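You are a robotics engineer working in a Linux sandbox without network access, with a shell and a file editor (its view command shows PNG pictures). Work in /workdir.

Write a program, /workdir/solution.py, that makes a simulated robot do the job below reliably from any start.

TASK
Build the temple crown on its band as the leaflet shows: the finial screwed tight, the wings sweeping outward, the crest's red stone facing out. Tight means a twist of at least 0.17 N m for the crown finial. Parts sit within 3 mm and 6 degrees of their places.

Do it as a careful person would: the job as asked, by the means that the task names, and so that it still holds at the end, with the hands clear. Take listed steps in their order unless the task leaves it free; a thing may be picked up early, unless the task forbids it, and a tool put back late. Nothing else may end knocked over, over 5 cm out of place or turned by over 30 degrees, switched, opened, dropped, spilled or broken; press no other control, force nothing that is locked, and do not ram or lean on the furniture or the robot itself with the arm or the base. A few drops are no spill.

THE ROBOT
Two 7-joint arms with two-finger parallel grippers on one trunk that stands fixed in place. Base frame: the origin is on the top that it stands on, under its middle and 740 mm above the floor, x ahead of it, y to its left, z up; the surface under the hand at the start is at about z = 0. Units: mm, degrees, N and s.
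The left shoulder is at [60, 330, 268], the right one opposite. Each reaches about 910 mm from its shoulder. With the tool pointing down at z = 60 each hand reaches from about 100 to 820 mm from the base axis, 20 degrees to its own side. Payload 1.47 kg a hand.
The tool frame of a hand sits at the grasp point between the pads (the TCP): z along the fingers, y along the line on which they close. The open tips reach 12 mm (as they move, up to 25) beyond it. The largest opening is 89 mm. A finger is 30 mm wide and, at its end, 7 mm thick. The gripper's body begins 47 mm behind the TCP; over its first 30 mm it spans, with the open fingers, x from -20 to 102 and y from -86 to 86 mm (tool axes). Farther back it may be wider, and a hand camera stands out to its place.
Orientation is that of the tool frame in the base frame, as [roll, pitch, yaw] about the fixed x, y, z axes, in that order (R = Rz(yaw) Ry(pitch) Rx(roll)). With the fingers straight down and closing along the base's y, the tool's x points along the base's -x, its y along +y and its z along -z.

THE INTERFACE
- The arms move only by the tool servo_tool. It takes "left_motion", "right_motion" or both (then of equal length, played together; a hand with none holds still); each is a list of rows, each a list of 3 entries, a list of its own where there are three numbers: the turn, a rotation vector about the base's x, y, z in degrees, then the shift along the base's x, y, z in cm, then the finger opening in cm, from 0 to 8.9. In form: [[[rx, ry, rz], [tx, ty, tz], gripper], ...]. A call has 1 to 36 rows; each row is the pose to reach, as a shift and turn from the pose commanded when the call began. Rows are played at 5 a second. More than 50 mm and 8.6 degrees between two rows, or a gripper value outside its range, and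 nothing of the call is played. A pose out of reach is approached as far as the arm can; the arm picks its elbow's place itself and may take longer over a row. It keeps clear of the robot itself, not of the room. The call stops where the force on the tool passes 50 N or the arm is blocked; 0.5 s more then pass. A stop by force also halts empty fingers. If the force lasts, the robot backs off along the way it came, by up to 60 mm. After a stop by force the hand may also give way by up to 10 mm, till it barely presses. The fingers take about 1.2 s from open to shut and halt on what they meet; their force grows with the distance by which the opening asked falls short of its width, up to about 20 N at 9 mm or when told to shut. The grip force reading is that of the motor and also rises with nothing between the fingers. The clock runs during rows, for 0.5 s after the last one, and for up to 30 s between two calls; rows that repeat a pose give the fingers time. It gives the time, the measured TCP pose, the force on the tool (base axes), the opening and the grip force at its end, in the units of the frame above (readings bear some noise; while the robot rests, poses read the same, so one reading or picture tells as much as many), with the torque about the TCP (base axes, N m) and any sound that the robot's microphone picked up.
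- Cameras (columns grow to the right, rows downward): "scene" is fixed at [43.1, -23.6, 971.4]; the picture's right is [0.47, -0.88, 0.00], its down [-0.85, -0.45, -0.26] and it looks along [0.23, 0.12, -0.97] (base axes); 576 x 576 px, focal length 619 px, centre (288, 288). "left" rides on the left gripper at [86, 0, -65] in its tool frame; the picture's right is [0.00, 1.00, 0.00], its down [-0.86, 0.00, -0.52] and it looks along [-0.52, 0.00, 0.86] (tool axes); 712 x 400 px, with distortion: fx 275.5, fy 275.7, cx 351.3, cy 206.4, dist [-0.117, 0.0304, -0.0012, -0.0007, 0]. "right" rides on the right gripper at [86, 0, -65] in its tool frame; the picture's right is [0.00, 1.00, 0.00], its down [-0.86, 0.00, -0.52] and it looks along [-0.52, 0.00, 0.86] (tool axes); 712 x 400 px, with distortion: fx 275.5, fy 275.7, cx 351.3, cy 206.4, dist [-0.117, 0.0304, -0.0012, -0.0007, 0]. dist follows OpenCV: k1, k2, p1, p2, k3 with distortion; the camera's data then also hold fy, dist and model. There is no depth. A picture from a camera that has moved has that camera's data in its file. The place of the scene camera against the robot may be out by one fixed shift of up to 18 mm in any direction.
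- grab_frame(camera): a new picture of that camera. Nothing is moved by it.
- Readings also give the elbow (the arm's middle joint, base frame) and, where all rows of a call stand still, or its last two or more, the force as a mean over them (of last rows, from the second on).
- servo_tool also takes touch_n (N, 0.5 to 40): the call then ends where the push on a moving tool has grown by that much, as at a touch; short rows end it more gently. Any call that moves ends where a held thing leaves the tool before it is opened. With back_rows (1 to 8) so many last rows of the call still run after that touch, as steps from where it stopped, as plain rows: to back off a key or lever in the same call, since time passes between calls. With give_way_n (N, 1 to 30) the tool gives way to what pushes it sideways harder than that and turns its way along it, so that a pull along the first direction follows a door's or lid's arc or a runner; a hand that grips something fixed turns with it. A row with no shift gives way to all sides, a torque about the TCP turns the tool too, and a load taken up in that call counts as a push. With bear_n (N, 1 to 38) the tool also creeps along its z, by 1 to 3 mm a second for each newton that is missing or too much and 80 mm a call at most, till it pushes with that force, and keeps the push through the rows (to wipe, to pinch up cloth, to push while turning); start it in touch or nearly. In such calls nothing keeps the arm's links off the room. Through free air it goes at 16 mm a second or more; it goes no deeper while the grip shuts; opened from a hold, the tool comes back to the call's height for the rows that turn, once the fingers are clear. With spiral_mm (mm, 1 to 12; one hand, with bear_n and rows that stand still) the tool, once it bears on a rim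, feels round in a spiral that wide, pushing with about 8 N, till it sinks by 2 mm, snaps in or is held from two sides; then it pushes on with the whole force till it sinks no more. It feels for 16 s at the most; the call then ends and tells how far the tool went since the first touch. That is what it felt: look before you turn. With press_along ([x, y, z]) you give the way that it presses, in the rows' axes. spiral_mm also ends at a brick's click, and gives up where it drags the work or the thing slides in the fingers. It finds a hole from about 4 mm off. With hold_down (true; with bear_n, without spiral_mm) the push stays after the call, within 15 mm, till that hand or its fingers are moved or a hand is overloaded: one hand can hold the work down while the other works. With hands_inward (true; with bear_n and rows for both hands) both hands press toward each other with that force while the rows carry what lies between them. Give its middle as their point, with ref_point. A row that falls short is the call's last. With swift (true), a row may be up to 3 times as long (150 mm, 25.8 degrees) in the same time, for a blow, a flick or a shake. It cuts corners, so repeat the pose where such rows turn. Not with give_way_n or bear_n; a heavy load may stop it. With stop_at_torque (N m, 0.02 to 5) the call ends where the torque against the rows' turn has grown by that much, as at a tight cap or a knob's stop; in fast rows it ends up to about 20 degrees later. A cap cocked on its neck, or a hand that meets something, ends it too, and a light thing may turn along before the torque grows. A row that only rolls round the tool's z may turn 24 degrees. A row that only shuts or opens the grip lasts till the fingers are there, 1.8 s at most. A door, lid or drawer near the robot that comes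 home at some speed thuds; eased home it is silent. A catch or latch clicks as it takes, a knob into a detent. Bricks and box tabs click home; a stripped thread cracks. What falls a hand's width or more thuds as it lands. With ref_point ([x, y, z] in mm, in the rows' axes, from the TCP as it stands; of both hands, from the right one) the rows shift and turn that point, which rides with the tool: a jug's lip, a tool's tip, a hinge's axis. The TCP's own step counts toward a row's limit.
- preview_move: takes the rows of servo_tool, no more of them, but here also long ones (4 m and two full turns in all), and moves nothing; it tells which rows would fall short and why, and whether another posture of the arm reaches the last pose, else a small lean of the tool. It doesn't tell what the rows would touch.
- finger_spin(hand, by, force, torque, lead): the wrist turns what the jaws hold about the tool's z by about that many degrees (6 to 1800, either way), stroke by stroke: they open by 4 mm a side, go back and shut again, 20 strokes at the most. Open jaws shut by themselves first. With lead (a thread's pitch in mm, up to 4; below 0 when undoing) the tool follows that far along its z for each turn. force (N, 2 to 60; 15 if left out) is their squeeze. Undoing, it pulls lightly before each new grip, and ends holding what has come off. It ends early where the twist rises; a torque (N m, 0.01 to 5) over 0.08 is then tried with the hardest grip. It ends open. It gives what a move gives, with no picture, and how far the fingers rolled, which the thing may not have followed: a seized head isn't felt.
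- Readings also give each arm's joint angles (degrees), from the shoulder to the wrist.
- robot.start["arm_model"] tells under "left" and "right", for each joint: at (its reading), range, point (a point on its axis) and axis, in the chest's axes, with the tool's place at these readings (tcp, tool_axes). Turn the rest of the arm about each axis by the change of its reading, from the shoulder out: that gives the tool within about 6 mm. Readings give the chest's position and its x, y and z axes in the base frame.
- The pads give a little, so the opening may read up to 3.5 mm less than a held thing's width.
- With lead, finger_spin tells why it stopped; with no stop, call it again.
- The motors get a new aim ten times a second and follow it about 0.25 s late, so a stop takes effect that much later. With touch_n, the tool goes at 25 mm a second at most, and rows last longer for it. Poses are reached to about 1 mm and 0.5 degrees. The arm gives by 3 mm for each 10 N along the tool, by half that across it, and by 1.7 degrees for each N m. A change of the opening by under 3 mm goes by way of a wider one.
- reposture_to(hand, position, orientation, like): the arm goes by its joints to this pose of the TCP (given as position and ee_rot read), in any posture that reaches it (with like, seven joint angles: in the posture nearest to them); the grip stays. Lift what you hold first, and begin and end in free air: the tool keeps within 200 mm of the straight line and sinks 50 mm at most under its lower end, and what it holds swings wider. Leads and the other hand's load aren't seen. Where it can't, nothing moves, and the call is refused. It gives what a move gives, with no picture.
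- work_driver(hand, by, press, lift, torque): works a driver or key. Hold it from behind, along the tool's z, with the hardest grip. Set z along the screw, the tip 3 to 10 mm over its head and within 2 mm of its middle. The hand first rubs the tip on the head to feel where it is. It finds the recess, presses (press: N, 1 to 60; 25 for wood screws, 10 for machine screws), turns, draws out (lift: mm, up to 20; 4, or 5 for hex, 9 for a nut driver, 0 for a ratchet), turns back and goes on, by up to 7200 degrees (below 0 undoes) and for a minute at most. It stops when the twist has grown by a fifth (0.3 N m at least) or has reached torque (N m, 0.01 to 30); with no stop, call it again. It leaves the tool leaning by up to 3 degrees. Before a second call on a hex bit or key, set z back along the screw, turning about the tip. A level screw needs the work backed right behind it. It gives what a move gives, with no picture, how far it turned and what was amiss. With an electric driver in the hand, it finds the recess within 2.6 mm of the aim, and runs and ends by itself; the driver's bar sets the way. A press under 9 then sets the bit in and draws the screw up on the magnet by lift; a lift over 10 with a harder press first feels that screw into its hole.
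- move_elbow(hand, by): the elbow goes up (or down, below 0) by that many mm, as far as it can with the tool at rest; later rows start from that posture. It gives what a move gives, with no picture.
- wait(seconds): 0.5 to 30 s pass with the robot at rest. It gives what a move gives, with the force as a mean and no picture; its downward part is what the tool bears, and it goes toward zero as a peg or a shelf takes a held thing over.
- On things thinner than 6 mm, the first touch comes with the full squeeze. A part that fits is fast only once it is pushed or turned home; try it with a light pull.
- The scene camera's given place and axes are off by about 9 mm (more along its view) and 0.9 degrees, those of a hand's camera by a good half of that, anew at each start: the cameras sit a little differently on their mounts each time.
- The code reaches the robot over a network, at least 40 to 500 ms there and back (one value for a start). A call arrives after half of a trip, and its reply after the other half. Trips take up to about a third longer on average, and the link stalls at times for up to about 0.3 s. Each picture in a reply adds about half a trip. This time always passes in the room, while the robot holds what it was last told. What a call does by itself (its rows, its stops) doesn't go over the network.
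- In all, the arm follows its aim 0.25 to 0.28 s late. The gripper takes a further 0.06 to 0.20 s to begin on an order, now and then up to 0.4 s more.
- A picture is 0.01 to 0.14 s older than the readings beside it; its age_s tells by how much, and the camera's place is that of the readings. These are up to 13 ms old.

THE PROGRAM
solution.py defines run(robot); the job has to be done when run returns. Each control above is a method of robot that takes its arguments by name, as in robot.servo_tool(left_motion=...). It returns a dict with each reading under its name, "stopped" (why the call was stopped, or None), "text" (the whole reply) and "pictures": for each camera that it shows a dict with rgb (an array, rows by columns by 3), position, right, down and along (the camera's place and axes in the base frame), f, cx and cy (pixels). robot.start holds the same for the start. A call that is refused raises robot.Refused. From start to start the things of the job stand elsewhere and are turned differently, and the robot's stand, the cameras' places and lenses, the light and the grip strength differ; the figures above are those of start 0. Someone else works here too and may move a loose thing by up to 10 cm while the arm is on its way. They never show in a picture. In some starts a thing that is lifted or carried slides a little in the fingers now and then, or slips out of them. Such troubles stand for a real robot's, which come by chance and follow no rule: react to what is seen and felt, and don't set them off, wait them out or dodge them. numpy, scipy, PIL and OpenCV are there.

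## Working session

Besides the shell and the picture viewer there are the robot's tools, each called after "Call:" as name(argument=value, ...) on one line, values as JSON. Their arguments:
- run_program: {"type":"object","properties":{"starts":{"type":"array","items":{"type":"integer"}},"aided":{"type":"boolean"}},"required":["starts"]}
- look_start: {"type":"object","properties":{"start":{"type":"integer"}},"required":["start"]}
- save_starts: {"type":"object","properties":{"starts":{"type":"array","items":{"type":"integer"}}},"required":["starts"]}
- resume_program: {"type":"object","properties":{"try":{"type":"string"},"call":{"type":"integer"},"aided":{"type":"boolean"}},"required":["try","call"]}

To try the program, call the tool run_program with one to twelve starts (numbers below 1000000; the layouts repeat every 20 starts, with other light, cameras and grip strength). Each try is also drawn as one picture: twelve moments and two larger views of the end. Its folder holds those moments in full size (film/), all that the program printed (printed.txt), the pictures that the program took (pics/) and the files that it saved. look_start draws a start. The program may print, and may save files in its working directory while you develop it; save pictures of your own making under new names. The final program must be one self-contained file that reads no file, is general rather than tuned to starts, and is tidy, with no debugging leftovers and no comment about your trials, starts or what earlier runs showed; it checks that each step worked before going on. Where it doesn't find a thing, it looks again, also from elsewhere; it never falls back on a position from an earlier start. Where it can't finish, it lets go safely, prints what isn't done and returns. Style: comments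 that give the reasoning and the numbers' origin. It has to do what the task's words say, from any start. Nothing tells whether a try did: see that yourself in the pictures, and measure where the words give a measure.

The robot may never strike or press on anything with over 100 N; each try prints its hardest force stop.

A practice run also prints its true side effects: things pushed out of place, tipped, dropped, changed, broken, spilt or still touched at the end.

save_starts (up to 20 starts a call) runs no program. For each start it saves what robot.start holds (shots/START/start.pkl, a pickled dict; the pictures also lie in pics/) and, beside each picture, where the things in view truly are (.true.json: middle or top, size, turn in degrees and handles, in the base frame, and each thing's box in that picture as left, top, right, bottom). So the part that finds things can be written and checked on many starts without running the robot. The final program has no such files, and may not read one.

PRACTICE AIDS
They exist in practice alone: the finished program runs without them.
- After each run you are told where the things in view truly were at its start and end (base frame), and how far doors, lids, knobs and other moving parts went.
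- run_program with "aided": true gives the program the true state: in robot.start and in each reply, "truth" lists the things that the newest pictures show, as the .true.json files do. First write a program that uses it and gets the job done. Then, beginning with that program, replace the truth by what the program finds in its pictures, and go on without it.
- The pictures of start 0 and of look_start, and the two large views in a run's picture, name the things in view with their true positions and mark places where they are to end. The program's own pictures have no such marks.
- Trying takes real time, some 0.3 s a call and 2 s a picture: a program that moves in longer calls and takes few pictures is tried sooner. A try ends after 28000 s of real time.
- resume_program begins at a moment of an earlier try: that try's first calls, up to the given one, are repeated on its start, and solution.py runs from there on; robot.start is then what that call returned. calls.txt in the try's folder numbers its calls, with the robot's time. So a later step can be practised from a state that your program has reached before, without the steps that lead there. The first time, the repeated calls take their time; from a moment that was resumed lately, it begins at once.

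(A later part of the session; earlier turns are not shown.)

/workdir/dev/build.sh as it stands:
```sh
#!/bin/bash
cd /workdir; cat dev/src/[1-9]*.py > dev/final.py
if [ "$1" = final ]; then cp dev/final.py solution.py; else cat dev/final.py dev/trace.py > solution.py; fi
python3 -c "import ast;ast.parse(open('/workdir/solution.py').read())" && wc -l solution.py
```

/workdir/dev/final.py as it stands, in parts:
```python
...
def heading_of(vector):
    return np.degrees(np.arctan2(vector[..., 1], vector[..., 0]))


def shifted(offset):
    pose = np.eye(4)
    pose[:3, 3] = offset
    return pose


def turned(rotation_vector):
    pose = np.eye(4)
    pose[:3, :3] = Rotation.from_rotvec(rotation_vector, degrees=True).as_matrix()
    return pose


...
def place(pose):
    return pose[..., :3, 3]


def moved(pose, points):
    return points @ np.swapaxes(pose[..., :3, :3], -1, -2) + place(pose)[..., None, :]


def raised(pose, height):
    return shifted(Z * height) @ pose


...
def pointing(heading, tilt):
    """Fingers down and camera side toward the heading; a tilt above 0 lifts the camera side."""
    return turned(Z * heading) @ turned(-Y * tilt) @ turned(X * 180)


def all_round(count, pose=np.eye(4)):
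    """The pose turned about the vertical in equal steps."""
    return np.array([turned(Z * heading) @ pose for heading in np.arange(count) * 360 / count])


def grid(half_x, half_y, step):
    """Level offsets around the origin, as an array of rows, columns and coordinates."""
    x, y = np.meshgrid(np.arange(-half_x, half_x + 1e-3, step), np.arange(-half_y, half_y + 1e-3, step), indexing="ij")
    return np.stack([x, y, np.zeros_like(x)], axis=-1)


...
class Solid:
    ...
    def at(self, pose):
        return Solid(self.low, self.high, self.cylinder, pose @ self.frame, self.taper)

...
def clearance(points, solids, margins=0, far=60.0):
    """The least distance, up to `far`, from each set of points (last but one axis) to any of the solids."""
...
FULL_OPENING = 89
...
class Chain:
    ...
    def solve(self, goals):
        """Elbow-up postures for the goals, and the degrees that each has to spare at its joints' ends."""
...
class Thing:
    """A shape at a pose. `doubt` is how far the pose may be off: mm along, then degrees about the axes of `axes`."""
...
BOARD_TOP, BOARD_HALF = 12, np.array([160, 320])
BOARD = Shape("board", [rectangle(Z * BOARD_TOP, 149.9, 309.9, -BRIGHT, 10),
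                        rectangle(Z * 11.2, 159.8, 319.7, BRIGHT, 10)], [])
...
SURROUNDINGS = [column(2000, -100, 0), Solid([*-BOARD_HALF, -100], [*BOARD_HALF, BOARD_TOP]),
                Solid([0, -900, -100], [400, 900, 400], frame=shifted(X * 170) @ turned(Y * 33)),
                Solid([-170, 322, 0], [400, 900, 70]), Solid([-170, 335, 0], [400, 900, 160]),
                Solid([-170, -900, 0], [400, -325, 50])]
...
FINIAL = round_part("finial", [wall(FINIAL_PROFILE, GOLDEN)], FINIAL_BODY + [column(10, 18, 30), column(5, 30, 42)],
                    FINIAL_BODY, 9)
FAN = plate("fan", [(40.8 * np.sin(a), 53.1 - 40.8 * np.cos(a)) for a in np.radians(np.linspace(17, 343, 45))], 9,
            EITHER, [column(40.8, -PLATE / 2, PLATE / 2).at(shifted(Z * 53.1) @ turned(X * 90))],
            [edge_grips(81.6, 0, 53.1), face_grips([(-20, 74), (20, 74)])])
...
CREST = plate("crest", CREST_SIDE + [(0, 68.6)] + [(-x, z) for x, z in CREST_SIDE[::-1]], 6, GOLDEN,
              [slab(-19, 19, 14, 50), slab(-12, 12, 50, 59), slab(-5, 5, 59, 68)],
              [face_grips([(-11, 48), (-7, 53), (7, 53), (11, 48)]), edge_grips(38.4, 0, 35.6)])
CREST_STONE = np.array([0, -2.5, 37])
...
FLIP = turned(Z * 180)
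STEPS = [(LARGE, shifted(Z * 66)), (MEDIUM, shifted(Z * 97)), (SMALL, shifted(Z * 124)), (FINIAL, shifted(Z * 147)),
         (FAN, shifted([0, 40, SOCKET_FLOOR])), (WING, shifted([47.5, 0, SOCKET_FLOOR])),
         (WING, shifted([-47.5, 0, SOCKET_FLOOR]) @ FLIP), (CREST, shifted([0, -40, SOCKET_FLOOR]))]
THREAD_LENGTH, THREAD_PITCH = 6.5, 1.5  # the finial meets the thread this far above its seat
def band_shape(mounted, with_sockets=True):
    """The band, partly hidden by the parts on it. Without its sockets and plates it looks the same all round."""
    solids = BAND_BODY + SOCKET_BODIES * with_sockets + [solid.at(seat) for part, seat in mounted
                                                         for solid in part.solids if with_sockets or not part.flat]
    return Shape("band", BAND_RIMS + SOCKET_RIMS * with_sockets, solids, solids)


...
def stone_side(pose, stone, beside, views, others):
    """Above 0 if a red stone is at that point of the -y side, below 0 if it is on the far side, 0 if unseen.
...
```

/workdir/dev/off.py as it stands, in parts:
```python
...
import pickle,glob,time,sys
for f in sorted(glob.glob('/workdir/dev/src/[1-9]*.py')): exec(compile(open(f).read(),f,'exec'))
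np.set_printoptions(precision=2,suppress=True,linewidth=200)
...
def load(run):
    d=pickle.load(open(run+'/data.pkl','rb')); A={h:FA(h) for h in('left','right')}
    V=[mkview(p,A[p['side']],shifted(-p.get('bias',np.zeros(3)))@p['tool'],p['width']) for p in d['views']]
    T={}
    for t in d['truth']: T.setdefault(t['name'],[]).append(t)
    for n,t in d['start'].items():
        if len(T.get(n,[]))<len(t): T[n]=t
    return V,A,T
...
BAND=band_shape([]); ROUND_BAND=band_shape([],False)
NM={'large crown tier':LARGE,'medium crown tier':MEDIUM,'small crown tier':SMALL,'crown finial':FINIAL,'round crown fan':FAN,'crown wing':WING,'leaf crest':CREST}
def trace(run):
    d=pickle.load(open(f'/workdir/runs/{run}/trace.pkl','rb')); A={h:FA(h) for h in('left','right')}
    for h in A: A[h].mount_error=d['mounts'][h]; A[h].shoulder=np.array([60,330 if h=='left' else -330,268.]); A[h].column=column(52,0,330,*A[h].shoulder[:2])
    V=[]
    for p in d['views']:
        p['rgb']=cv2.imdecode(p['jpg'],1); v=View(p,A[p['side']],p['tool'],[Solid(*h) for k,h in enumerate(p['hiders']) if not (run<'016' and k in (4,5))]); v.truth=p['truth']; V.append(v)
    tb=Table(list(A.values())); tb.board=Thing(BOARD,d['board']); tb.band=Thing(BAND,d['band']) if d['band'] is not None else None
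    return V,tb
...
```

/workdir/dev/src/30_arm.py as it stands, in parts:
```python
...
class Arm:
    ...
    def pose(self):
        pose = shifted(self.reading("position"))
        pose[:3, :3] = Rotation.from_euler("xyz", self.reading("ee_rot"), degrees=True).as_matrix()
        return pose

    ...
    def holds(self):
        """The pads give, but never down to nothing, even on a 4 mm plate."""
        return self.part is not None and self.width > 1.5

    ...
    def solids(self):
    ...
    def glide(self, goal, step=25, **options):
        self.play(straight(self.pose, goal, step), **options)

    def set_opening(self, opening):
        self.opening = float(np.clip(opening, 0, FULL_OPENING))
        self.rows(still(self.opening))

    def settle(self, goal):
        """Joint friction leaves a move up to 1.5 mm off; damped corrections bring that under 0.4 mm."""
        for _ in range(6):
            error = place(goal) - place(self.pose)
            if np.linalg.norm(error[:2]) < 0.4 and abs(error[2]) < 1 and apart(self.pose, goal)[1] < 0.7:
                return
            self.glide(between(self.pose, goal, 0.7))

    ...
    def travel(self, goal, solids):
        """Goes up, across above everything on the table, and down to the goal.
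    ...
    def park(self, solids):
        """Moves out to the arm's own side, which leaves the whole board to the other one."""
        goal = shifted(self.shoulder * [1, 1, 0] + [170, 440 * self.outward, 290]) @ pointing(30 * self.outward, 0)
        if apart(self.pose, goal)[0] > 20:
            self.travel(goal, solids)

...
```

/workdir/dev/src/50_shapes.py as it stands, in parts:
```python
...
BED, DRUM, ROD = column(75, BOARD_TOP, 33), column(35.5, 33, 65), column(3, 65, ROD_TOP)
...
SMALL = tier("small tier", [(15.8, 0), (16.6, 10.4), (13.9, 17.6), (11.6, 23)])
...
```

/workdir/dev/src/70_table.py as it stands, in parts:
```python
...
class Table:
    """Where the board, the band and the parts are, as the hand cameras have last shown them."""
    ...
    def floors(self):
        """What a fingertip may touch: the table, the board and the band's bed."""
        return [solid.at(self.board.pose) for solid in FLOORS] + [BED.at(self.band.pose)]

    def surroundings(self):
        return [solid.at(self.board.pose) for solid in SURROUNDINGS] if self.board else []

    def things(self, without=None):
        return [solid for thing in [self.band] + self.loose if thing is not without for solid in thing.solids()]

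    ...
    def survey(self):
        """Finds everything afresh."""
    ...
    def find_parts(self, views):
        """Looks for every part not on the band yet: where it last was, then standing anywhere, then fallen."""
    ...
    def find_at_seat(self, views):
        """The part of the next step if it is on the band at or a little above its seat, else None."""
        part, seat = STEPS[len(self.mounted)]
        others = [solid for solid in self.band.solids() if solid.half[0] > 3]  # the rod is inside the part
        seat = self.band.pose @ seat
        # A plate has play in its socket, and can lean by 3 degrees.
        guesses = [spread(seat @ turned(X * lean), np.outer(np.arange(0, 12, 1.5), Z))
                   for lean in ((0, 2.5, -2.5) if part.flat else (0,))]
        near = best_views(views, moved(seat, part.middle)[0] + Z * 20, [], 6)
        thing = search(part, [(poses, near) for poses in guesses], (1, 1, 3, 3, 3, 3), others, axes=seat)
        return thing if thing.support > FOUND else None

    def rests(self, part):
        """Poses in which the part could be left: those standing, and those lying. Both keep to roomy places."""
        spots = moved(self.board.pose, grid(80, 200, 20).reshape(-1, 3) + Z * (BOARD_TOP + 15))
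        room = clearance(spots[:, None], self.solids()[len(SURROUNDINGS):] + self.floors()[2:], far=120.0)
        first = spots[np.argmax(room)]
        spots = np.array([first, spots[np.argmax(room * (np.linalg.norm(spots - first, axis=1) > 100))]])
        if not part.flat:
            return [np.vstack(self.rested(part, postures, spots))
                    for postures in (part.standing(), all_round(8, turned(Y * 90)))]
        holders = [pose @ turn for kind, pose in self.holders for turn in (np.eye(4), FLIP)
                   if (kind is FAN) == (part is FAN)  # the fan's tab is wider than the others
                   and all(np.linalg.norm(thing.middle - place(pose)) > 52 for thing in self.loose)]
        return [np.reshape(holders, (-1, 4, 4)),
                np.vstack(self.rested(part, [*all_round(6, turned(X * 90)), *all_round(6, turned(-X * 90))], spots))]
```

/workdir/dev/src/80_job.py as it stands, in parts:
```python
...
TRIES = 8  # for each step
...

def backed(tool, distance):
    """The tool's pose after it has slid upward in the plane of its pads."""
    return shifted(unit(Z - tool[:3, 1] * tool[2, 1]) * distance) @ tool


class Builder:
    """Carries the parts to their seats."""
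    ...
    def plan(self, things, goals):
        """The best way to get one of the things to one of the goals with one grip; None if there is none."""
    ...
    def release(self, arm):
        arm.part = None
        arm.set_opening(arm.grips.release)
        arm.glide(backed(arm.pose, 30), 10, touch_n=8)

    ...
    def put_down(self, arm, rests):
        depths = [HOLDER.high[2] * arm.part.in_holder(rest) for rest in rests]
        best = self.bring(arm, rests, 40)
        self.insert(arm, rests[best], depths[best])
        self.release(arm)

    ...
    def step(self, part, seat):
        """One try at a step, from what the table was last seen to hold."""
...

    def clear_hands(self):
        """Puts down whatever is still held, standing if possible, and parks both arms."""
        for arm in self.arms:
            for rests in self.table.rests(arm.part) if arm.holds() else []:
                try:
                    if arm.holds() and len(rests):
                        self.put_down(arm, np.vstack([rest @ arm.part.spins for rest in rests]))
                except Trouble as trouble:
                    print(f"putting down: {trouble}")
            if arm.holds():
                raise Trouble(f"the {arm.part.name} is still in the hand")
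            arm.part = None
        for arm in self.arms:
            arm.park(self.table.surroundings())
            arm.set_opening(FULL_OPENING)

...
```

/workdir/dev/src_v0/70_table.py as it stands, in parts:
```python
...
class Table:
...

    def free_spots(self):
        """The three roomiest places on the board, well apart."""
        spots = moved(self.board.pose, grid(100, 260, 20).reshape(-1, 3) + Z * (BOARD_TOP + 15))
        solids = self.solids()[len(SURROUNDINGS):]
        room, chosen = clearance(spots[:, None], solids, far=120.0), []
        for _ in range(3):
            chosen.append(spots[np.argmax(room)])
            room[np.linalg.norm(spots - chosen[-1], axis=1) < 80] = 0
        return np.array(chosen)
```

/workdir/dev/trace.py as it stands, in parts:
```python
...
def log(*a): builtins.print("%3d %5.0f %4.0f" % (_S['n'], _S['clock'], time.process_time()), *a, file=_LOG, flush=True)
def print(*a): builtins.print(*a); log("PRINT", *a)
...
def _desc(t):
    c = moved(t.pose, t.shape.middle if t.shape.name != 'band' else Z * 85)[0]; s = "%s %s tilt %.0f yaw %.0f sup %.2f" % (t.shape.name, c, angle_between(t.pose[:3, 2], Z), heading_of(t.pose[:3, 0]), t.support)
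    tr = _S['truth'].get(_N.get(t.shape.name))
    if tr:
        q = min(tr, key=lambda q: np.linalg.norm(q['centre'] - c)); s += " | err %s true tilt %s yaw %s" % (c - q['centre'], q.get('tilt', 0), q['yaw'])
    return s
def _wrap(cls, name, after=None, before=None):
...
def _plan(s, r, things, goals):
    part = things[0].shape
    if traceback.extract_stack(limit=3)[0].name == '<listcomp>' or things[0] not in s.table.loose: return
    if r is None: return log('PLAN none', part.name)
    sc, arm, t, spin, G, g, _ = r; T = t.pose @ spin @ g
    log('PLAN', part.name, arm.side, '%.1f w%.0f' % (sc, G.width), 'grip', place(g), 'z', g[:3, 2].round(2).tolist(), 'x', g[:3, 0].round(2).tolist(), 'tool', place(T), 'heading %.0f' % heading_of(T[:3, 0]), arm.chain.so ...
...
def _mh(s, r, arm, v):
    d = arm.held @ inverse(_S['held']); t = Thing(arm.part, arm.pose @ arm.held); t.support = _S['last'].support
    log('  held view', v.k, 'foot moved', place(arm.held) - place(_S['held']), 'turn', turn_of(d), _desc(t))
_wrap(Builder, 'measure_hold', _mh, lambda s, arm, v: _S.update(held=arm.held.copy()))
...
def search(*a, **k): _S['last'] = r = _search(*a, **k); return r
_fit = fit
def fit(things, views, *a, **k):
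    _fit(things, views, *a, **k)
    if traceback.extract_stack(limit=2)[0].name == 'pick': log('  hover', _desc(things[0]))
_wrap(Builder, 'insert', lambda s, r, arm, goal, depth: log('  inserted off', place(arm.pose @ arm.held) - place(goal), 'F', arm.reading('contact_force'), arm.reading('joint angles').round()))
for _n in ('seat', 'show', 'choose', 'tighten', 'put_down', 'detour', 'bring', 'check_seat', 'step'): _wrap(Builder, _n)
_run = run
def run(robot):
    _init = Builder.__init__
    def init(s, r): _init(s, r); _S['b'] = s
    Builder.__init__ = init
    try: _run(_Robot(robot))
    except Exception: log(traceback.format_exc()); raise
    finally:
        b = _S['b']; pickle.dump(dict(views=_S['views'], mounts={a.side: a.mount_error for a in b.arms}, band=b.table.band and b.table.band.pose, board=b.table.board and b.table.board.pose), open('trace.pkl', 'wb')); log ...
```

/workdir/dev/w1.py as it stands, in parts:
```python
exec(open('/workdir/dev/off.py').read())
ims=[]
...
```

```bash
cd /workdir && python3 - <<'E'
import re
def sub(f,a,b,c=1):
    p='dev/src/'+f; s=open(p).read(); assert s.count(a)>=1,(f,a); open(p,'w').write(s.replace(a,b) if c==0 else s.replace(a,b,c))
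sub('30_arm.py','''    def settle(self, goal):
        """Joint friction leaves a move up to 1.5 mm off; damped corrections bring that under 0.4 mm."""''','''    def settle(self, goal, height_play=1.0):
        """Joint friction leaves a move up to 1.5 mm off; damped corrections bring that under 0.4 mm."""''')
sub('30_arm.py','abs(error[2]) < 1 and','abs(error[2]) < height_play and')
sub('70_table.py','''        thing = search(part, [(poses, near) for poses in guesses], (1, 1, 3, 3, 3, 3), others, axes=seat)
        return''','''        thing = search(part, [(poses, near) for poses in guesses], (1, 1, 3, 3, 3, 3), others, axes=seat)
        if part is CREST and stone_side(thing.pose, CREST_STONE, 9, views, others) < -0.05:
            thing.pose = thing.pose @ FLIP
        return''')
sub('70_table.py','''    def rests(self, part):
        """Poses in which the part could be left: those standing, and those lying. Both keep to roomy places."""
        spots = moved(self.board.pose, grid(80, 200, 20).reshape(-1, 3) + Z * (BOARD_TOP + 15))
        room = clearance(spots[:, None], self.solids()[len(SURROUNDINGS):] + self.floors()[2:], far=120.0)
        first = spots[np.argmax(room)]
        spots = np.array([first, spots[np.argmax(room * (np.linalg.norm(spots - first, axis=1) > 100))]])
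''','''    def free_spots(self):
        """The two roomiest places on the felt."""
        spots = moved(self.board.pose, grid(80, 200, 20).reshape(-1, 3) + Z * BOARD_TOP)
        room = clearance(spots[:, None], self.solids() + [BED.at(self.band.pose)], far=120.0)
        first = spots[np.argmax(room)]
        return np.array([first, spots[np.argmax(room * (np.linalg.norm(spots - first, axis=1) > 100))]])

    def rests(self, part):
        """Poses in which the part could be left: those standing, and those lying."""
        spots = self.free_spots()
''')
s=open('dev/src/80_job.py').read()
i=s.index('    def clear_hands(self):')
s=s[:i]+'''    def let_go(self, arm):
        """Puts the held part down, standing if possible, and failing that by touch alone on a free spot."""
        part, table = arm.part, self.table
        for rests in table.rests(part):
            if arm.holds() and len(rests):
                persist(lambda _: self.put_down(arm, np.vstack([rest @ part.spins for rest in rests])), 1)
        if arm.holds():
            spot = min(table.free_spots(), key=lambda spot: np.linalg.norm(spot - arm.shoulder))
            tool = shifted(spot) @ pointing(heading_of(spot - arm.shoulder), 0)
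            arm.travel(raised(tool, 120), table.surroundings())
            arm.glide(tool, 5, touch_n=4)
            self.release(arm)

    def clear_hands(self):
        for arm in self.arms:
            if arm.holds():
                self.let_go(arm)
            arm.part = None
        for arm in self.arms:
            arm.park(self.table.surroundings())
            arm.set_opening(FULL_OPENING)

    def mount(self, part, seat):
        """Tries the step until it is done. After any trouble, nothing is taken to be where it was."""

        def attempt(number):
            if number or not self.table.mounted:
                self.clear_hands()
                self.table.survey()
            self.step(part, seat)

        return persist(attempt, TRIES)


def run(robot):
    builder = Builder(robot)
    for part, seat in STEPS:
        if not builder.mount(part, seat):
            break
    if not persist(lambda _: builder.clear_hands(), 3):
        print("Not done: the hands are not clear")
    undone = [part.name for part, _ in STEPS[len(builder.table.mounted):]]
    print("Not done: " + ", ".join(undone) if undone else "The crown is built.")
'''
s=s.replace('''def backed(tool, distance):''','''def persist(action, tries):
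    """Calls the action with the number of the try until it meets no trouble. False if it always does."""
    for number in range(tries):
        try:
            action(number)
            return True
        except Trouble as trouble:
            print(f"Trouble: {trouble}")
    return False


def backed(tool, distance):''')
open('dev/src/80_job.py','w').write(s)

t=open('dev/trace.py').read()
t=t.replace("sc, arm, t, spin, G, g, _ = r;","sc, arm, t, spin, G, g = r;")
t=t.replace("t.support = _S['last'].support\n    log('  held view', v.k,","t.support = _S['last'].support\n    log('  held views', [x.k for x in v], 'w', arm.width, 'kept sup %.2f' % _S['fit'].support,")
t=t.replace("    _fit(things, views, *a, **k)\n","    _fit(things, views, *a, **k); _S['fit'] = things[0]\n")
t=t.replace("'show', 'choose', 'tighten'","'show', 'let_go', 'survey_' if 0 else 'clear_hands', 'tighten'").replace("'survey_' if 0 else ","")
t=t.replace("_run = run\n","""_wrap(Table, 'changed_spots', lambda s, r: log('  changed spots', r))
_wrap(Table, 'best_fit', lambda s, r, part, g, views, tries=6: tries > 6 and log('  tumbled', [x.k for x in views], _desc(r)))
_glance = Table.glance
def _g(s):
    v = _glance(s); _S.setdefault('scenes', []).append(dict({k: x for k, x in v.picture.items() if k != 'rgb'}, jpg=cv2.imencode('.png', v.picture['rgb'])[1], n=_S['n'], truth=dict(_S['truth']))); return v
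Table.glance = _g
_run = run
""")
t=t.replace("dict(views=_S['views'],","dict(views=_S['views'], scenes=_S.get('scenes'),")
open('dev/trace.py','w').write(t)
o=open('dev/off.py').read()
o=o.replace("tb=Table(list(A.values()))","tb=Table(None,list(A.values()))")
open('dev/off.py','w').write(o)
E
dev/build.sh; python3 -m pyflakes dev/final.py 2>&1 | head; cat > dev/p1.py <<'E'
exec(open('/workdir/dev/off.py').read())
import json
class R: pass
def truth(k):
    T={}
    for f in glob.glob(f'/workdir/shots/{k}/**/*scene*.true.json',recursive=True):
        j=json.load(open(f)); j=j if isinstance(j,list) else j.get('things') or j.get('truth')
        for t in j: T.setdefault(t['name'],[]).append(t)
    return T
def setup(k,bandpose=None):
    r=R(); r.start=pickle.load(open(f'/workdir/shots/{k}/start.pkl','rb')); b=Builder(r); T=truth(k); tb=b.table
    for a in b.arms:
        g=shifted(a.shoulder*[1,1,0]+[170,440*a.outward,290])@pointing(30*a.outward,0)
        a.reply=dict(a.reply); a.reply[a.side+'_position']=place(g); a.reply[a.side+'_ee_rot']=Rotation.from_matrix(g[:3,:3]).as_euler('xyz',degrees=True); a.reply[a.side+'_joint angles']=a.chain.solve(g[None])[0][0]
    t=T['bedded crown band'][0]; tb.band=Thing(BAND,shifted([*t['centre'][:2],0])@turned(Z*t['yaw']) if bandpose is None else bandpose); tb.board=Thing(BOARD,shifted([*T['red work board'][0]['centre'][:2],0]))
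    for n,p in NM.items():
        for t in T[n]:
            P=shifted(t['centre'])@turned(-Y*t.get('tilt',0))@turned(Z*t['yaw']*p.flat)@shifted(-p.middle)
            tb.loose.append(Thing(p,P))
            if p.flat: tb.holders.append((p,P))
    return b
def goals(tb,part,seat): return tb.band.pose@raised(seat,THREAD_LENGTH*(part is FINIAL))@(all_round(2) if part is FAN else part.spins)
def simulate(b,steps=range(8)):
    tb=b.table; out=''
    for i,(part,seat) in enumerate(STEPS):
        t0=time.time(); p=None
        if i in steps:
          p=b.plan([t for t in tb.loose if t.shape is part],goals(tb,part,seat))
          if p is None: out+=' | NONE '+part.name
          else:
            sc,arm,th,spin,G,g=p
            out+=' | %s%s%s w%.0f t%+.0f %.0f %.0fs'%('P' if G in part.pinches else '',arm.side[0],'',G.width,np.degrees(np.arctan2(g[2,0 if G.width<5 or not part.flat else 1],-g[2,2])),sc,time.time()-t0)
        tb.loose.remove(p.thing if p else [t for t in tb.loose if t.shape is part][0]); tb.mounted.append((part,seat)); tb.band.shape=band_shape(tb.mounted)
    return out
if __name__=='__main__' and sys.argv[0].endswith('p1.py'):
    for k in range(int(sys.argv[1]),20,2): print('%2d'%k,simulate(setup(k)),flush=True)
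E
(python3 dev/p1.py 0 > /tmp/p0.txt 2>&1 & python3 dev/p1.py 1 > /tmp/p1.txt 2>&1; wait; sort -n /tmp/p0.txt /tmp/p1.txt | cut -c1-220)
```

```text
1630 solution.py
python3.13: No module named pyflakes
 0  | r w58 t+40 20 2s | r w46 t-30 17 1s | NONE small tier | l w24 t+0 24 2s | l w82 t+0 23 3s | r w4 t-10 22 4s | r w4 t+50 20 2s | r w4 t-30 19 2s
 1  | r w58 t+50 19 2s | l w46 t+0 23 2s | r w33 t-15 20 2s | l w24 t-15 23 2s | r w82 t+0 23 3s | r w4 t+40 19 4s | r w4 t-40 19 2s | r w4 t-40 18 3s
 2  | l w58 t+40 20 2s | r w46 t+15 19 2s | l w33 t-30 20 1s | r w24 t+0 24 2s | r w82 t+0 23 3s | r w4 t+50 20 4s | r w4 t+0 19 2s | r w4 t-30 16 2s
 3  | r w58 t+40 20 1s | r w46 t+0 22 2s | r w33 t+0 23 3s | l w24 t+0 24 3s | l w82 t+0 23 4s | r w4 t-10 22 4s | r w4 t+50 20 2s | r w4 t-30 19 2s
 4  | r w58 t+40 20 2s | l w46 t+0 23 2s | l w33 t+0 23 2s | r w24 t+0 24 2s | r w4 t-20 20 3s | r w4 t+0 19 4s | r w4 t+50 20 2s | r w4 t+30 17 2s
 5  | l w58 t+40 20 2s | r w46 t+15 20 2s | r w33 t+0 23 2s | r w24 t+0 24 2s | r w82 t+0 23 3s | r w4 t-30 20 4s | r w4 t+0 18 2s | NONE crest
 6  | r w58 t+40 19 2s | r w46 t+0 21 2s | r w33 t+0 23 3s | r w24 t-15 23 1s | r w82 t+0 23 2s | r w4 t+40 21 4s | r w4 t+50 20 3s | r w4 t-40 18 2s
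 7  | l w58 t+40 20 2s | r w46 t+0 23 2s | l w33 t+0 23 3s | r w24 t-30 19 1s | r w82 t+0 23 3s | r w4 t+0 19 4s | r w4 t-30 20 2s | r w4 t-40 18 3s
 8  | l w58 t+40 20 2s | r w46 t+0 23 2s | l w33 t+0 23 3s | l w24 t+0 24 2s | r w82 t+0 22 4s | r w4 t-10 21 4s | r w4 t+0 18 2s | r w4 t-30 17 2s
 9  | l w58 t+40 20 2s | r w46 t-15 21 2s | l w33 t+0 23 2s | r w24 t+0 24 2s | r w82 t+0 23 3s | r w4 t-10 21 4s | r w4 t-10 18 2s | r w4 t-30 19 3s
10  | r w58 t+40 20 2s | r w46 t+0 23 2s | l w33 t+0 23 2s | r w24 t+0 24 3s | l w82 t+0 23 4s | r w4 t-10 22 6s | r w4 t+0 19 2s | r w4 t-30 19 4s
11  | l w58 t+40 20 2s | r w46 t-15 20 2s | r w33 t+0 22 2s | l w24 t-30 22 1s | r w82 t+0 23 3s | r w4 t+0 15 4s | r w4 t-30 20 2s | NONE crest
12  | l w58 t+40 20 3s | l w46 t-15 21 2s | l w33 t+0 23 2s | l w24 t+0 24 2s | r w4 t-20 20 3s | r w4 t-30 20 4s | r w4 t+0 18 2s | r w4 t+30 16 3s
13  | l w58 t+40 20 2s | l w46 t+0 23 2s | r w33 t+0 22 2s | r w24 t+50 19 1s | r w82 t+0 23 3s | r w4 t-10 21 5s | r w4 t+0 17 2s | r w4 t+30 16 3s
14  | r w58 t+40 20 2s | l w46 t+0 23 2s | l w33 t+0 21 3s | r w24 t+0 23 2s | r w82 t+0 23 3s | r w4 t+40 21 4s | r w4 t+0 19 2s | NONE crest
15  | r w58 t+40 20 2s | l w46 t+0 22 2s | r w33 t-30 19 1s | r w24 t+0 24 2s | r w4 t+20 20 3s | r w4 t+40 18 5s | r w4 t-40 19 3s | NONE crest
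16  | l w58 t+40 20 3s | l w46 t+0 23 2s | l w33 t+0 23 2s | r w24 t+0 24 2s | r w82 t+0 23 3s | r w4 t+40 20 4s | r w4 t+50 20 3s | r w4 t-40 18 3s
17  | l w58 t+40 20 2s | r w46 t-15 20 2s | r w33 t-30 20 2s | r w24 t+0 24 2s | r w82 t+0 23 2s | r w4 t-20 22 4s | r w4 t-40 19 2s | r w4 t+40 12 2s
18  | r w58 t+40 20 2s | r w46 t+0 23 3s | l w33 t+0 22 2s | r w24 t+0 23 2s | l w82 t+0 23 4s | r w4 t-10 22 5s | r w4 t+0 19 2s | r w4 t-30 19 2s
19  | l w58 t-40 20 2s | r w46 t+0 23 2s | r w33 t+0 22 2s | r w24 t+0 24 2s | r w82 t+0 22 3s | r w4 t+40 21 4s | r w4 t+50 20 2s | r w4 t-40 14 2s
```

Call:
run_program(starts=[7,1,5,0], aided=true)

```text
start 7: the program crashed; ended at 130 s after 87 calls; force stops 0; side effects: none; picture: runs/020_start7/film.png
truly, at the start (base frame, mm): bedded crown band middle [260.0, -50.0, 85.0], turned -90.0 degrees; large crown tier middle [445.0, -58.0, 28.0], turned 45.0 degrees; medium crown tier middle [137.0, 101.0, 14.0], turned 62.0 degrees; small crown tier middle [352.0, 63.0, 24.0], turned 156.0 degrees; round crown fan middle [355.0, -250.0, 60.0], turned -90.0 degrees; leaf crest middle [195.0, -250.0, 48.0], turned -90.0 degrees; crown wing middle [275.0, -205.0, 46.0], turned -90.0 degrees; crown wing middle [275.0, -305.0, 46.0], turned -90.0 degrees; crown finial middle [163.0, 236.0, 33.0], turned -48.0 degrees; crown leaflet middle [604.0, 3.0, 133.0], turned -89.0 degrees; red work board middle [320.0, -50.0, 13.0], turned -90.0 degrees; yellow polishing cloth middle [541.0, 341.0, 20.0]; washing basket middle [385.0, 394.0, 30.0], turned -90.0 degrees; blue work t-shirt middle [299.0, 391.0, 50.0]; folded blue t-shirt middle [346.0, -536.0, 29.0], turned -89.0 degrees; folded blue t-shirt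 middle [359.0, -534.0, 9.0], turned -91.0 degrees
truly, at the end (base frame, mm): bedded crown band middle [260.0, -50.0, 85.0], turned -90.0 degrees; large crown tier middle [445.0, -58.0, 28.0], turned 45.0 degrees; medium crown tier middle [137.0, 101.0, 14.0], turned 62.0 degrees; small crown tier middle [352.0, 63.0, 24.0], turned 156.0 degrees; round crown fan middle [355.0, -250.0, 60.0], turned -90.0 degrees; leaf crest middle [195.0, -250.0, 48.0], turned -90.0 degrees; crown wing middle [275.0, -205.0, 46.0], turned -90.0 degrees; crown wing middle [275.0, -305.0, 46.0], turned -90.0 degrees; crown finial middle [163.0, 236.0, 33.0], turned -48.0 degrees; red work board middle [320.0, -50.0, 13.0], turned -90.0 degrees; wooden cloth tray middle [355.0, 595.0, 10.0], turned 0.0 degrees; folded blue t-shirt middle [346.0, -536.0, 29.0], turned -89.0 degrees; folded blue t-shirt middle [359.0, -534.0, 9.0], turned -91.0 degrees; crown leaflet middle [604.0, 3.0, 133.0], turned -89.0 degrees
Traceback (most recent call last):
  File "solution.py", line 1627, in run
    try: _run(_Robot(robot))
         ~~~~^^^^^^^^^^^^^^^
  File "solution.py", line 1529, in run
    if not builder.mount(part, seat):
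           ~~~~~~~~~~~~~^^^^^^^^^^^^
  File "solution.py", line 1523, in mount
    return persist(attempt, TRIES)
  File "solution.py", line 1224, in persist
    action(number)
    ~~~~~~^^^^^^^^
  File "solution.py", line 1520, in attempt
    self.table.survey()
    ~~~~~~~~~~~~~~~~~^^
  File "solution.py", line 1056, in survey
    self.find_parts(views)
    ~~~~~~~~~~~~~~~^^^^^^^
  File "solution.py", line 1554, in g
    try: r = f(self, *a, **k)
             ~^^^^^^^^^^^^^^^
  File "solution.py", line 1140, in find_parts
    if not accept(thing, views, FOUND + 0.1):
           ~~~~~~^^^^^^^^^^^^^^^^^^^^^^^^^^^
  File "solution.py", line 1124, in accept
    if thing.support > needed and self.add(thing, seen_in):
                                  ~~~~~~~~^^^^^^^^^^^^^^^^
  File "solution.py", line 1163, in add
    if clearance(thing.middle[None], others)[0] < 3:
       ~~~~~~~~~~~~~~~~~~~~~~~~~~~~~~~~~~~~~^^^
IndexError: too many indices for array: array is 0-dimensional, but 1 were indexed

start 1: the program crashed; ended at 141 s after 89 calls; force stops 0; side effects: none; picture: runs/020_start1/film.png
truly, at the start (base frame, mm): bedded crown band middle [245.0, -37.0, 85.0], turned -80.0 degrees; large crown tier middle [164.0, 199.0, 28.0], turned -70.0 degrees; medium crown tier middle [451.0, -14.0, 26.0], turned -57.0 degrees; small crown tier middle [192.0, -179.0, 24.0], turned -120.0 degrees; round crown fan middle [355.0, -250.0, 60.0], turned -90.0 degrees; leaf crest middle [195.0, -250.0, 48.0], turned -90.0 degrees; crown wing middle [275.0, -205.0, 46.0], turned -90.0 degrees; crown wing middle [275.0, -305.0, 46.0], turned -90.0 degrees; crown finial middle [430.0, 226.0, 33.0], turned -70.0 degrees; crown leaflet middle [623.0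, 41.0, 133.0], turned -90.0 degrees; red work board middle [320.0, -50.0, 13.0], turned -90.0 degrees; folded blue t-shirt middle [346.0, -536.0, 29.0], turned -89.0 degrees; folded blue t-shirt middle [359.0, -534.0, 9.0], turned -91.0 degrees; blue work t-shirt middle [299.0, 391.0, 50.0]; yellow polishing cloth middle [541.0, 341.0, 20.0]
truly, at the end (base frame, mm): bedded crown band middle [245.0, -37.0, 85.0], turned -80.0 degrees; large crown tier middle [164.0, 199.0, 28.0], turned -70.0 degrees; medium crown tier middle [451.0, -14.0, 26.0], turned -57.0 degrees; small crown tier middle [192.0, -179.0, 24.0], turned -120.0 degrees; round crown fan middle [355.0, -250.0, 60.0], turned -90.0 degrees; leaf crest middle [195.0, -250.0, 48.0], turned -90.0 degrees; crown wing middle [275.0, -205.0, 46.0], turned -90.0 degrees; crown wing middle [275.0, -305.0, 46.0], turned -90.0 degrees; crown finial middle [430.0, 226.0, 33.0], turned -70.0 degrees; red work board middle [320.0, -50.0, 13.0], turned -90.0 degrees; folded blue t-shirt middle [346.0, -536.0, 29.0], turned -89.0 degrees; folded blue t-shirt middle [359.0, -534.0, 9.0], turned -91.0 degrees
Traceback (most recent call last):
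  File "solution.py", line 1627, in run
    try: _run(_Robot(robot))
         ~~~~^^^^^^^^^^^^^^^
  File "solution.py", line 1529, in run
    if not builder.mount(part, seat):
           ~~~~~~~~~~~~~^^^^^^^^^^^^
  File "solution.py", line 1523, in mount
    return persist(attempt, TRIES)
  File "solution.py", line 1224, in persist
    action(number)
    ~~~~~~^^^^^^^^
  File "solution.py", line 1520, in attempt
    self.table.survey()
    ~~~~~~~~~~~~~~~~~^^
  File "solution.py", line 1056, in survey
    self.find_parts(views)
    ~~~~~~~~~~~~~~~^^^^^^^
  File "solution.py", line 1554, in g
    try: r = f(self, *a, **k)
             ~^^^^^^^^^^^^^^^
  File "solution.py", line 1140, in find_parts
    if not accept(thing, views, FOUND + 0.1):
           ~~~~~~^^^^^^^^^^^^^^^^^^^^^^^^^^^
  File "solution.py", line 1124, in accept
    if thing.support > needed and self.add(thing, seen_in):
                                  ~~~~~~~~^^^^^^^^^^^^^^^^
  File "solution.py", line 1163, in add
    if clearance(thing.middle[None], others)[0] < 3:
       ~~~~~~~~~~~~~~~~~~~~~~~~~~~~~~~~~~~~~^^^
IndexError: too many indices for array: array is 0-dimensional, but 1 were indexed

start 5: the program crashed; ended at 135 s after 88 calls; force stops 0; side effects: none; picture: runs/020_start5/film.png
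truly, at the start (base frame, mm): bedded crown band middle [246.0, -83.0, 85.0], turned 14.0 degrees; large crown tier middle [371.0, 109.0, 28.0], turned 168.0 degrees; medium crown tier middle [147.0, 90.0, 21.0], turned -22.0 degrees; small crown tier middle [363.0, 215.0, 24.0], turned -86.0 degrees; round crown fan middle [355.0, -250.0, 60.0], turned -90.0 degrees; leaf crest middle [195.0, -250.0, 48.0], turned -90.0 degrees; crown wing middle [275.0, -205.0, 46.0], turned -90.0 degrees; crown wing middle [275.0, -305.0, 46.0], turned -90.0 degrees; crown finial middle [191.0, 157.0, 33.0], turned -82.0 degrees; crown leaflet middle [598.0, -15.0, 133.0], turned -90.0 degrees; red work board middle [320.0, -50.0, 13.0], turned -90.0 degrees; folded blue t-shirt middle [346.0, -536.0, 29.0], turned -89.0 degrees; folded blue t-shirt middle [359.0, -534.0, 9.0], turned -91.0 degrees; blue work t-shirt middle [299.0, 391.0, 50.0]; yellow polishing cloth middle [541.0, 341.0, 20.0]; washing basket middle [385.0, 394.0, 30.0], turned -90.0 degrees
truly, at the end (base frame, mm): bedded crown band middle [246.0, -83.0, 85.0], turned 14.0 degrees; large crown tier middle [371.0, 109.0, 28.0], turned 168.0 degrees; medium crown tier middle [147.0, 90.0, 21.0], turned -22.0 degrees; round crown fan middle [355.0, -250.0, 60.0], turned -90.0 degrees; leaf crest middle [195.0, -250.0, 48.0], turned -90.0 degrees; crown wing middle [275.0, -205.0, 46.0], turned -90.0 degrees; crown wing middle [275.0, -305.0, 46.0], turned -90.0 degrees; crown finial middle [191.0, 157.0, 33.0], turned -82.0 degrees; red work board middle [320.0, -50.0, 13.0], turned -90.0 degrees; folded blue t-shirt middle [346.0, -536.0, 29.0], turned -89.0 degrees; folded blue t-shirt middle [359.0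, -534.0, 9.0], turned -91.0 degrees; crown leaflet middle [598.0, -15.0, 133.0], turned -90.0 degrees
Traceback (most recent call last):
  File "solution.py", line 1627, in run
    try: _run(_Robot(robot))
         ~~~~^^^^^^^^^^^^^^^
  File "solution.py", line 1529, in run
    if not builder.mount(part, seat):
           ~~~~~~~~~~~~~^^^^^^^^^^^^
  File "solution.py", line 1523, in mount
    return persist(attempt, TRIES)
  File "solution.py", line 1224, in persist
    action(number)
    ~~~~~~^^^^^^^^
  File "solution.py", line 1520, in attempt
    self.table.survey()
    ~~~~~~~~~~~~~~~~~^^
  File "solution.py", line 1056, in survey
    self.find_parts(views)
    ~~~~~~~~~~~~~~~^^^^^^^
  File "solution.py", line 1554, in g
    try: r = f(self, *a, **k)
             ~^^^^^^^^^^^^^^^
  File "solution.py", line 1140, in find_parts
    if not accept(thing, views, FOUND + 0.1):
           ~~~~~~^^^^^^^^^^^^^^^^^^^^^^^^^^^
  File "solution.py", line 1124, in accept
    if thing.support > needed and self.add(thing, seen_in):
                                  ~~~~~~~~^^^^^^^^^^^^^^^^
  File "solution.py", line 1163, in add
    if clearance(thing.middle[None], others)[0] < 3:
       ~~~~~~~~~~~~~~~~~~~~~~~~~~~~~~~~~~~~~^^^
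IndexError: too many indices for array: array is 0-dimensional, but 1 were indexed

start 0: the program crashed; ended at 155 s after 87 calls; force stops 0; side effects: none; picture: runs/020_start0/film.png
truly, at the start (base frame, mm): bedded crown band middle [300.0, 64.0, 85.0], turned 149.0 degrees; large crown tier middle [276.0, 313.0, 28.0], turned 8.0 degrees; medium crown tier middle [148.0, 207.0, 21.0], turned -132.0 degrees; small crown tier middle [109.0, -74.0, 12.0], turned -55.0 degrees; round crown fan middle [355.0, -150.0, 60.0], turned -90.0 degrees; leaf crest middle [195.0, -150.0, 48.0], turned -90.0 degrees; crown wing middle [275.0, -105.0, 46.0], turned -90.0 degrees; crown wing middle [275.0, -205.0, 46.0], turned -90.0 degrees; crown finial middle [423.0, 228.0, 33.0], turned 144.0 degrees; red work board middle [320.0, 50.0, 13.0], turned -90.0 degrees; blue work t-shirt middle [299.0, 490.0, 50.0]; crown leaflet middle [610.0, 56.0, 133.0], turned -89.0 degrees; yellow polishing cloth middle [541.0, 441.0, 20.0]; washing basket middle [385.0, 494.0, 30.0], turned -90.0 degrees; folded blue t-shirt middle [345.0, -436.0, 29.0], turned -90.0 degrees; pink polishing cloth middle [539.0, 544.0, 27.0]
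truly, at the end (base frame, mm): bedded crown band middle [300.0, 64.0, 85.0], turned 149.0 degrees; large crown tier middle [276.0, 313.0, 28.0], turned 8.0 degrees; medium crown tier middle [148.0, 207.0, 21.0], turned -132.0 degrees; small crown tier middle [109.0, -74.0, 12.0], turned -55.0 degrees; round crown fan middle [355.0, -150.0, 60.0], turned -90.0 degrees; leaf crest middle [195.0, -150.0, 48.0], turned -90.0 degrees; crown wing middle [275.0, -105.0, 46.0], turned -90.0 degrees; crown wing middle [275.0, -205.0, 46.0], turned -90.0 degrees; crown finial middle [423.0, 228.0, 33.0], turned 144.0 degrees; red work board middle [320.0, 50.0, 13.0], turned -90.0 degrees; wooden cloth tray middle [355.0, 695.0, 10.0], turned 0.0 degrees; folded blue t-shirt middle [345.0, -436.0, 29.0], turned -90.0 degrees; blue work t-shirt middle [299.0, 490.0, 50.0]; folded blue t-shirt middle [359.0, -434.0, 9.0], turned -91.0 degrees; washing basket middle [385.0, 494.0, 30.0], turned -90.0 degrees; crown leaflet middle [610.0, 56.0, 133.0], turned -89.0 degrees
Traceback (most recent call last):
  File "solution.py", line 1627, in run
    try: _run(_Robot(robot))
         ~~~~^^^^^^^^^^^^^^^
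  File "solution.py", line 1529, in run
    if not builder.mount(part, seat):
           ~~~~~~~~~~~~~^^^^^^^^^^^^
  File "solution.py", line 1523, in mount
    return persist(attempt, TRIES)
  File "solution.py", line 1224, in persist
    action(number)
    ~~~~~~^^^^^^^^
  File "solution.py", line 1520, in attempt
    self.table.survey()
    ~~~~~~~~~~~~~~~~~^^
  File "solution.py", line 1056, in survey
    self.find_parts(views)
    ~~~~~~~~~~~~~~~^^^^^^^
  File "solution.py", line 1554, in g
    try: r = f(self, *a, **k)
             ~^^^^^^^^^^^^^^^
  File "solution.py", line 1140, in find_parts
    if not accept(thing, views, FOUND + 0.1):
           ~~~~~~^^^^^^^^^^^^^^^^^^^^^^^^^^^
  File "solution.py", line 1124, in accept
    if thing.support > needed and self.add(thing, seen_in):
                                  ~~~~~~~~^^^^^^^^^^^^^^^^
  File "solution.py", line 1163, in add
    if clearance(thing.middle[None], others)[0] < 3:
       ~~~~~~~~~~~~~~~~~~~~~~~~~~~~~~~~~~~~~^^^
IndexError: too many indices for array: array is 0-dimensional, but 1 were indexed
```

```bash
cd /workdir && sed -i 's/if clearance(thing.middle\[None\], others)\[0\] < 3:/if min(solid.distance(thing.middle) for solid in others) < 3:/' dev/src/70_table.py && sed -i 's/except Exception: log(traceback.format_exc()); raise/except Exception as e: log(traceback.format_exc()); builtins.print("CRASH", repr(e))/' dev/trace.py && dev/build.sh && cat > dev/f1.py <<'E'
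exec(open('/workdir/dev/off.py').read())
V,tb=trace(sys.argv[1]); t0=time.time()
tb.find_parts(V[:int(sys.argv[2])] if len(sys.argv)>2 else V)
for t in tb.loose: print(t.shape.name,t.middle,t.support)
print(time.time()-t0, len(tb.holders), tb.free_spots()); print([r.shape for p in (CREST,SMALL) for r in tb.rests(p)])
E
python3 dev/f1.py 020_start7
```

```text
1630 solution.py
large tier [445.19 -58.03  27.78] 0.7146863692157999
medium tier [136.76 100.49  13.8 ] 0.6195015079710363
small tier [351.85  63.22  23.67] 0.8222936881149949
finial [162.66 235.92  33.43] 0.5587664230411578
fan [ 355.35 -250.07   60.31] 0.7016847651861361
wing [ 275.07 -205.25   45.61] 0.798156464982053
wing [ 275.23 -305.23   46.15] 0.7842590980203935
crest [ 195.14 -250.19   46.67] 0.7935719265436297
43.178850173950195 4 [[260.04 150.09  12.  ]
 [400.04 150.11  12.  ]]
[(0, 4, 4), (24, 4, 4), (2, 4, 4), (16, 4, 4)]
```

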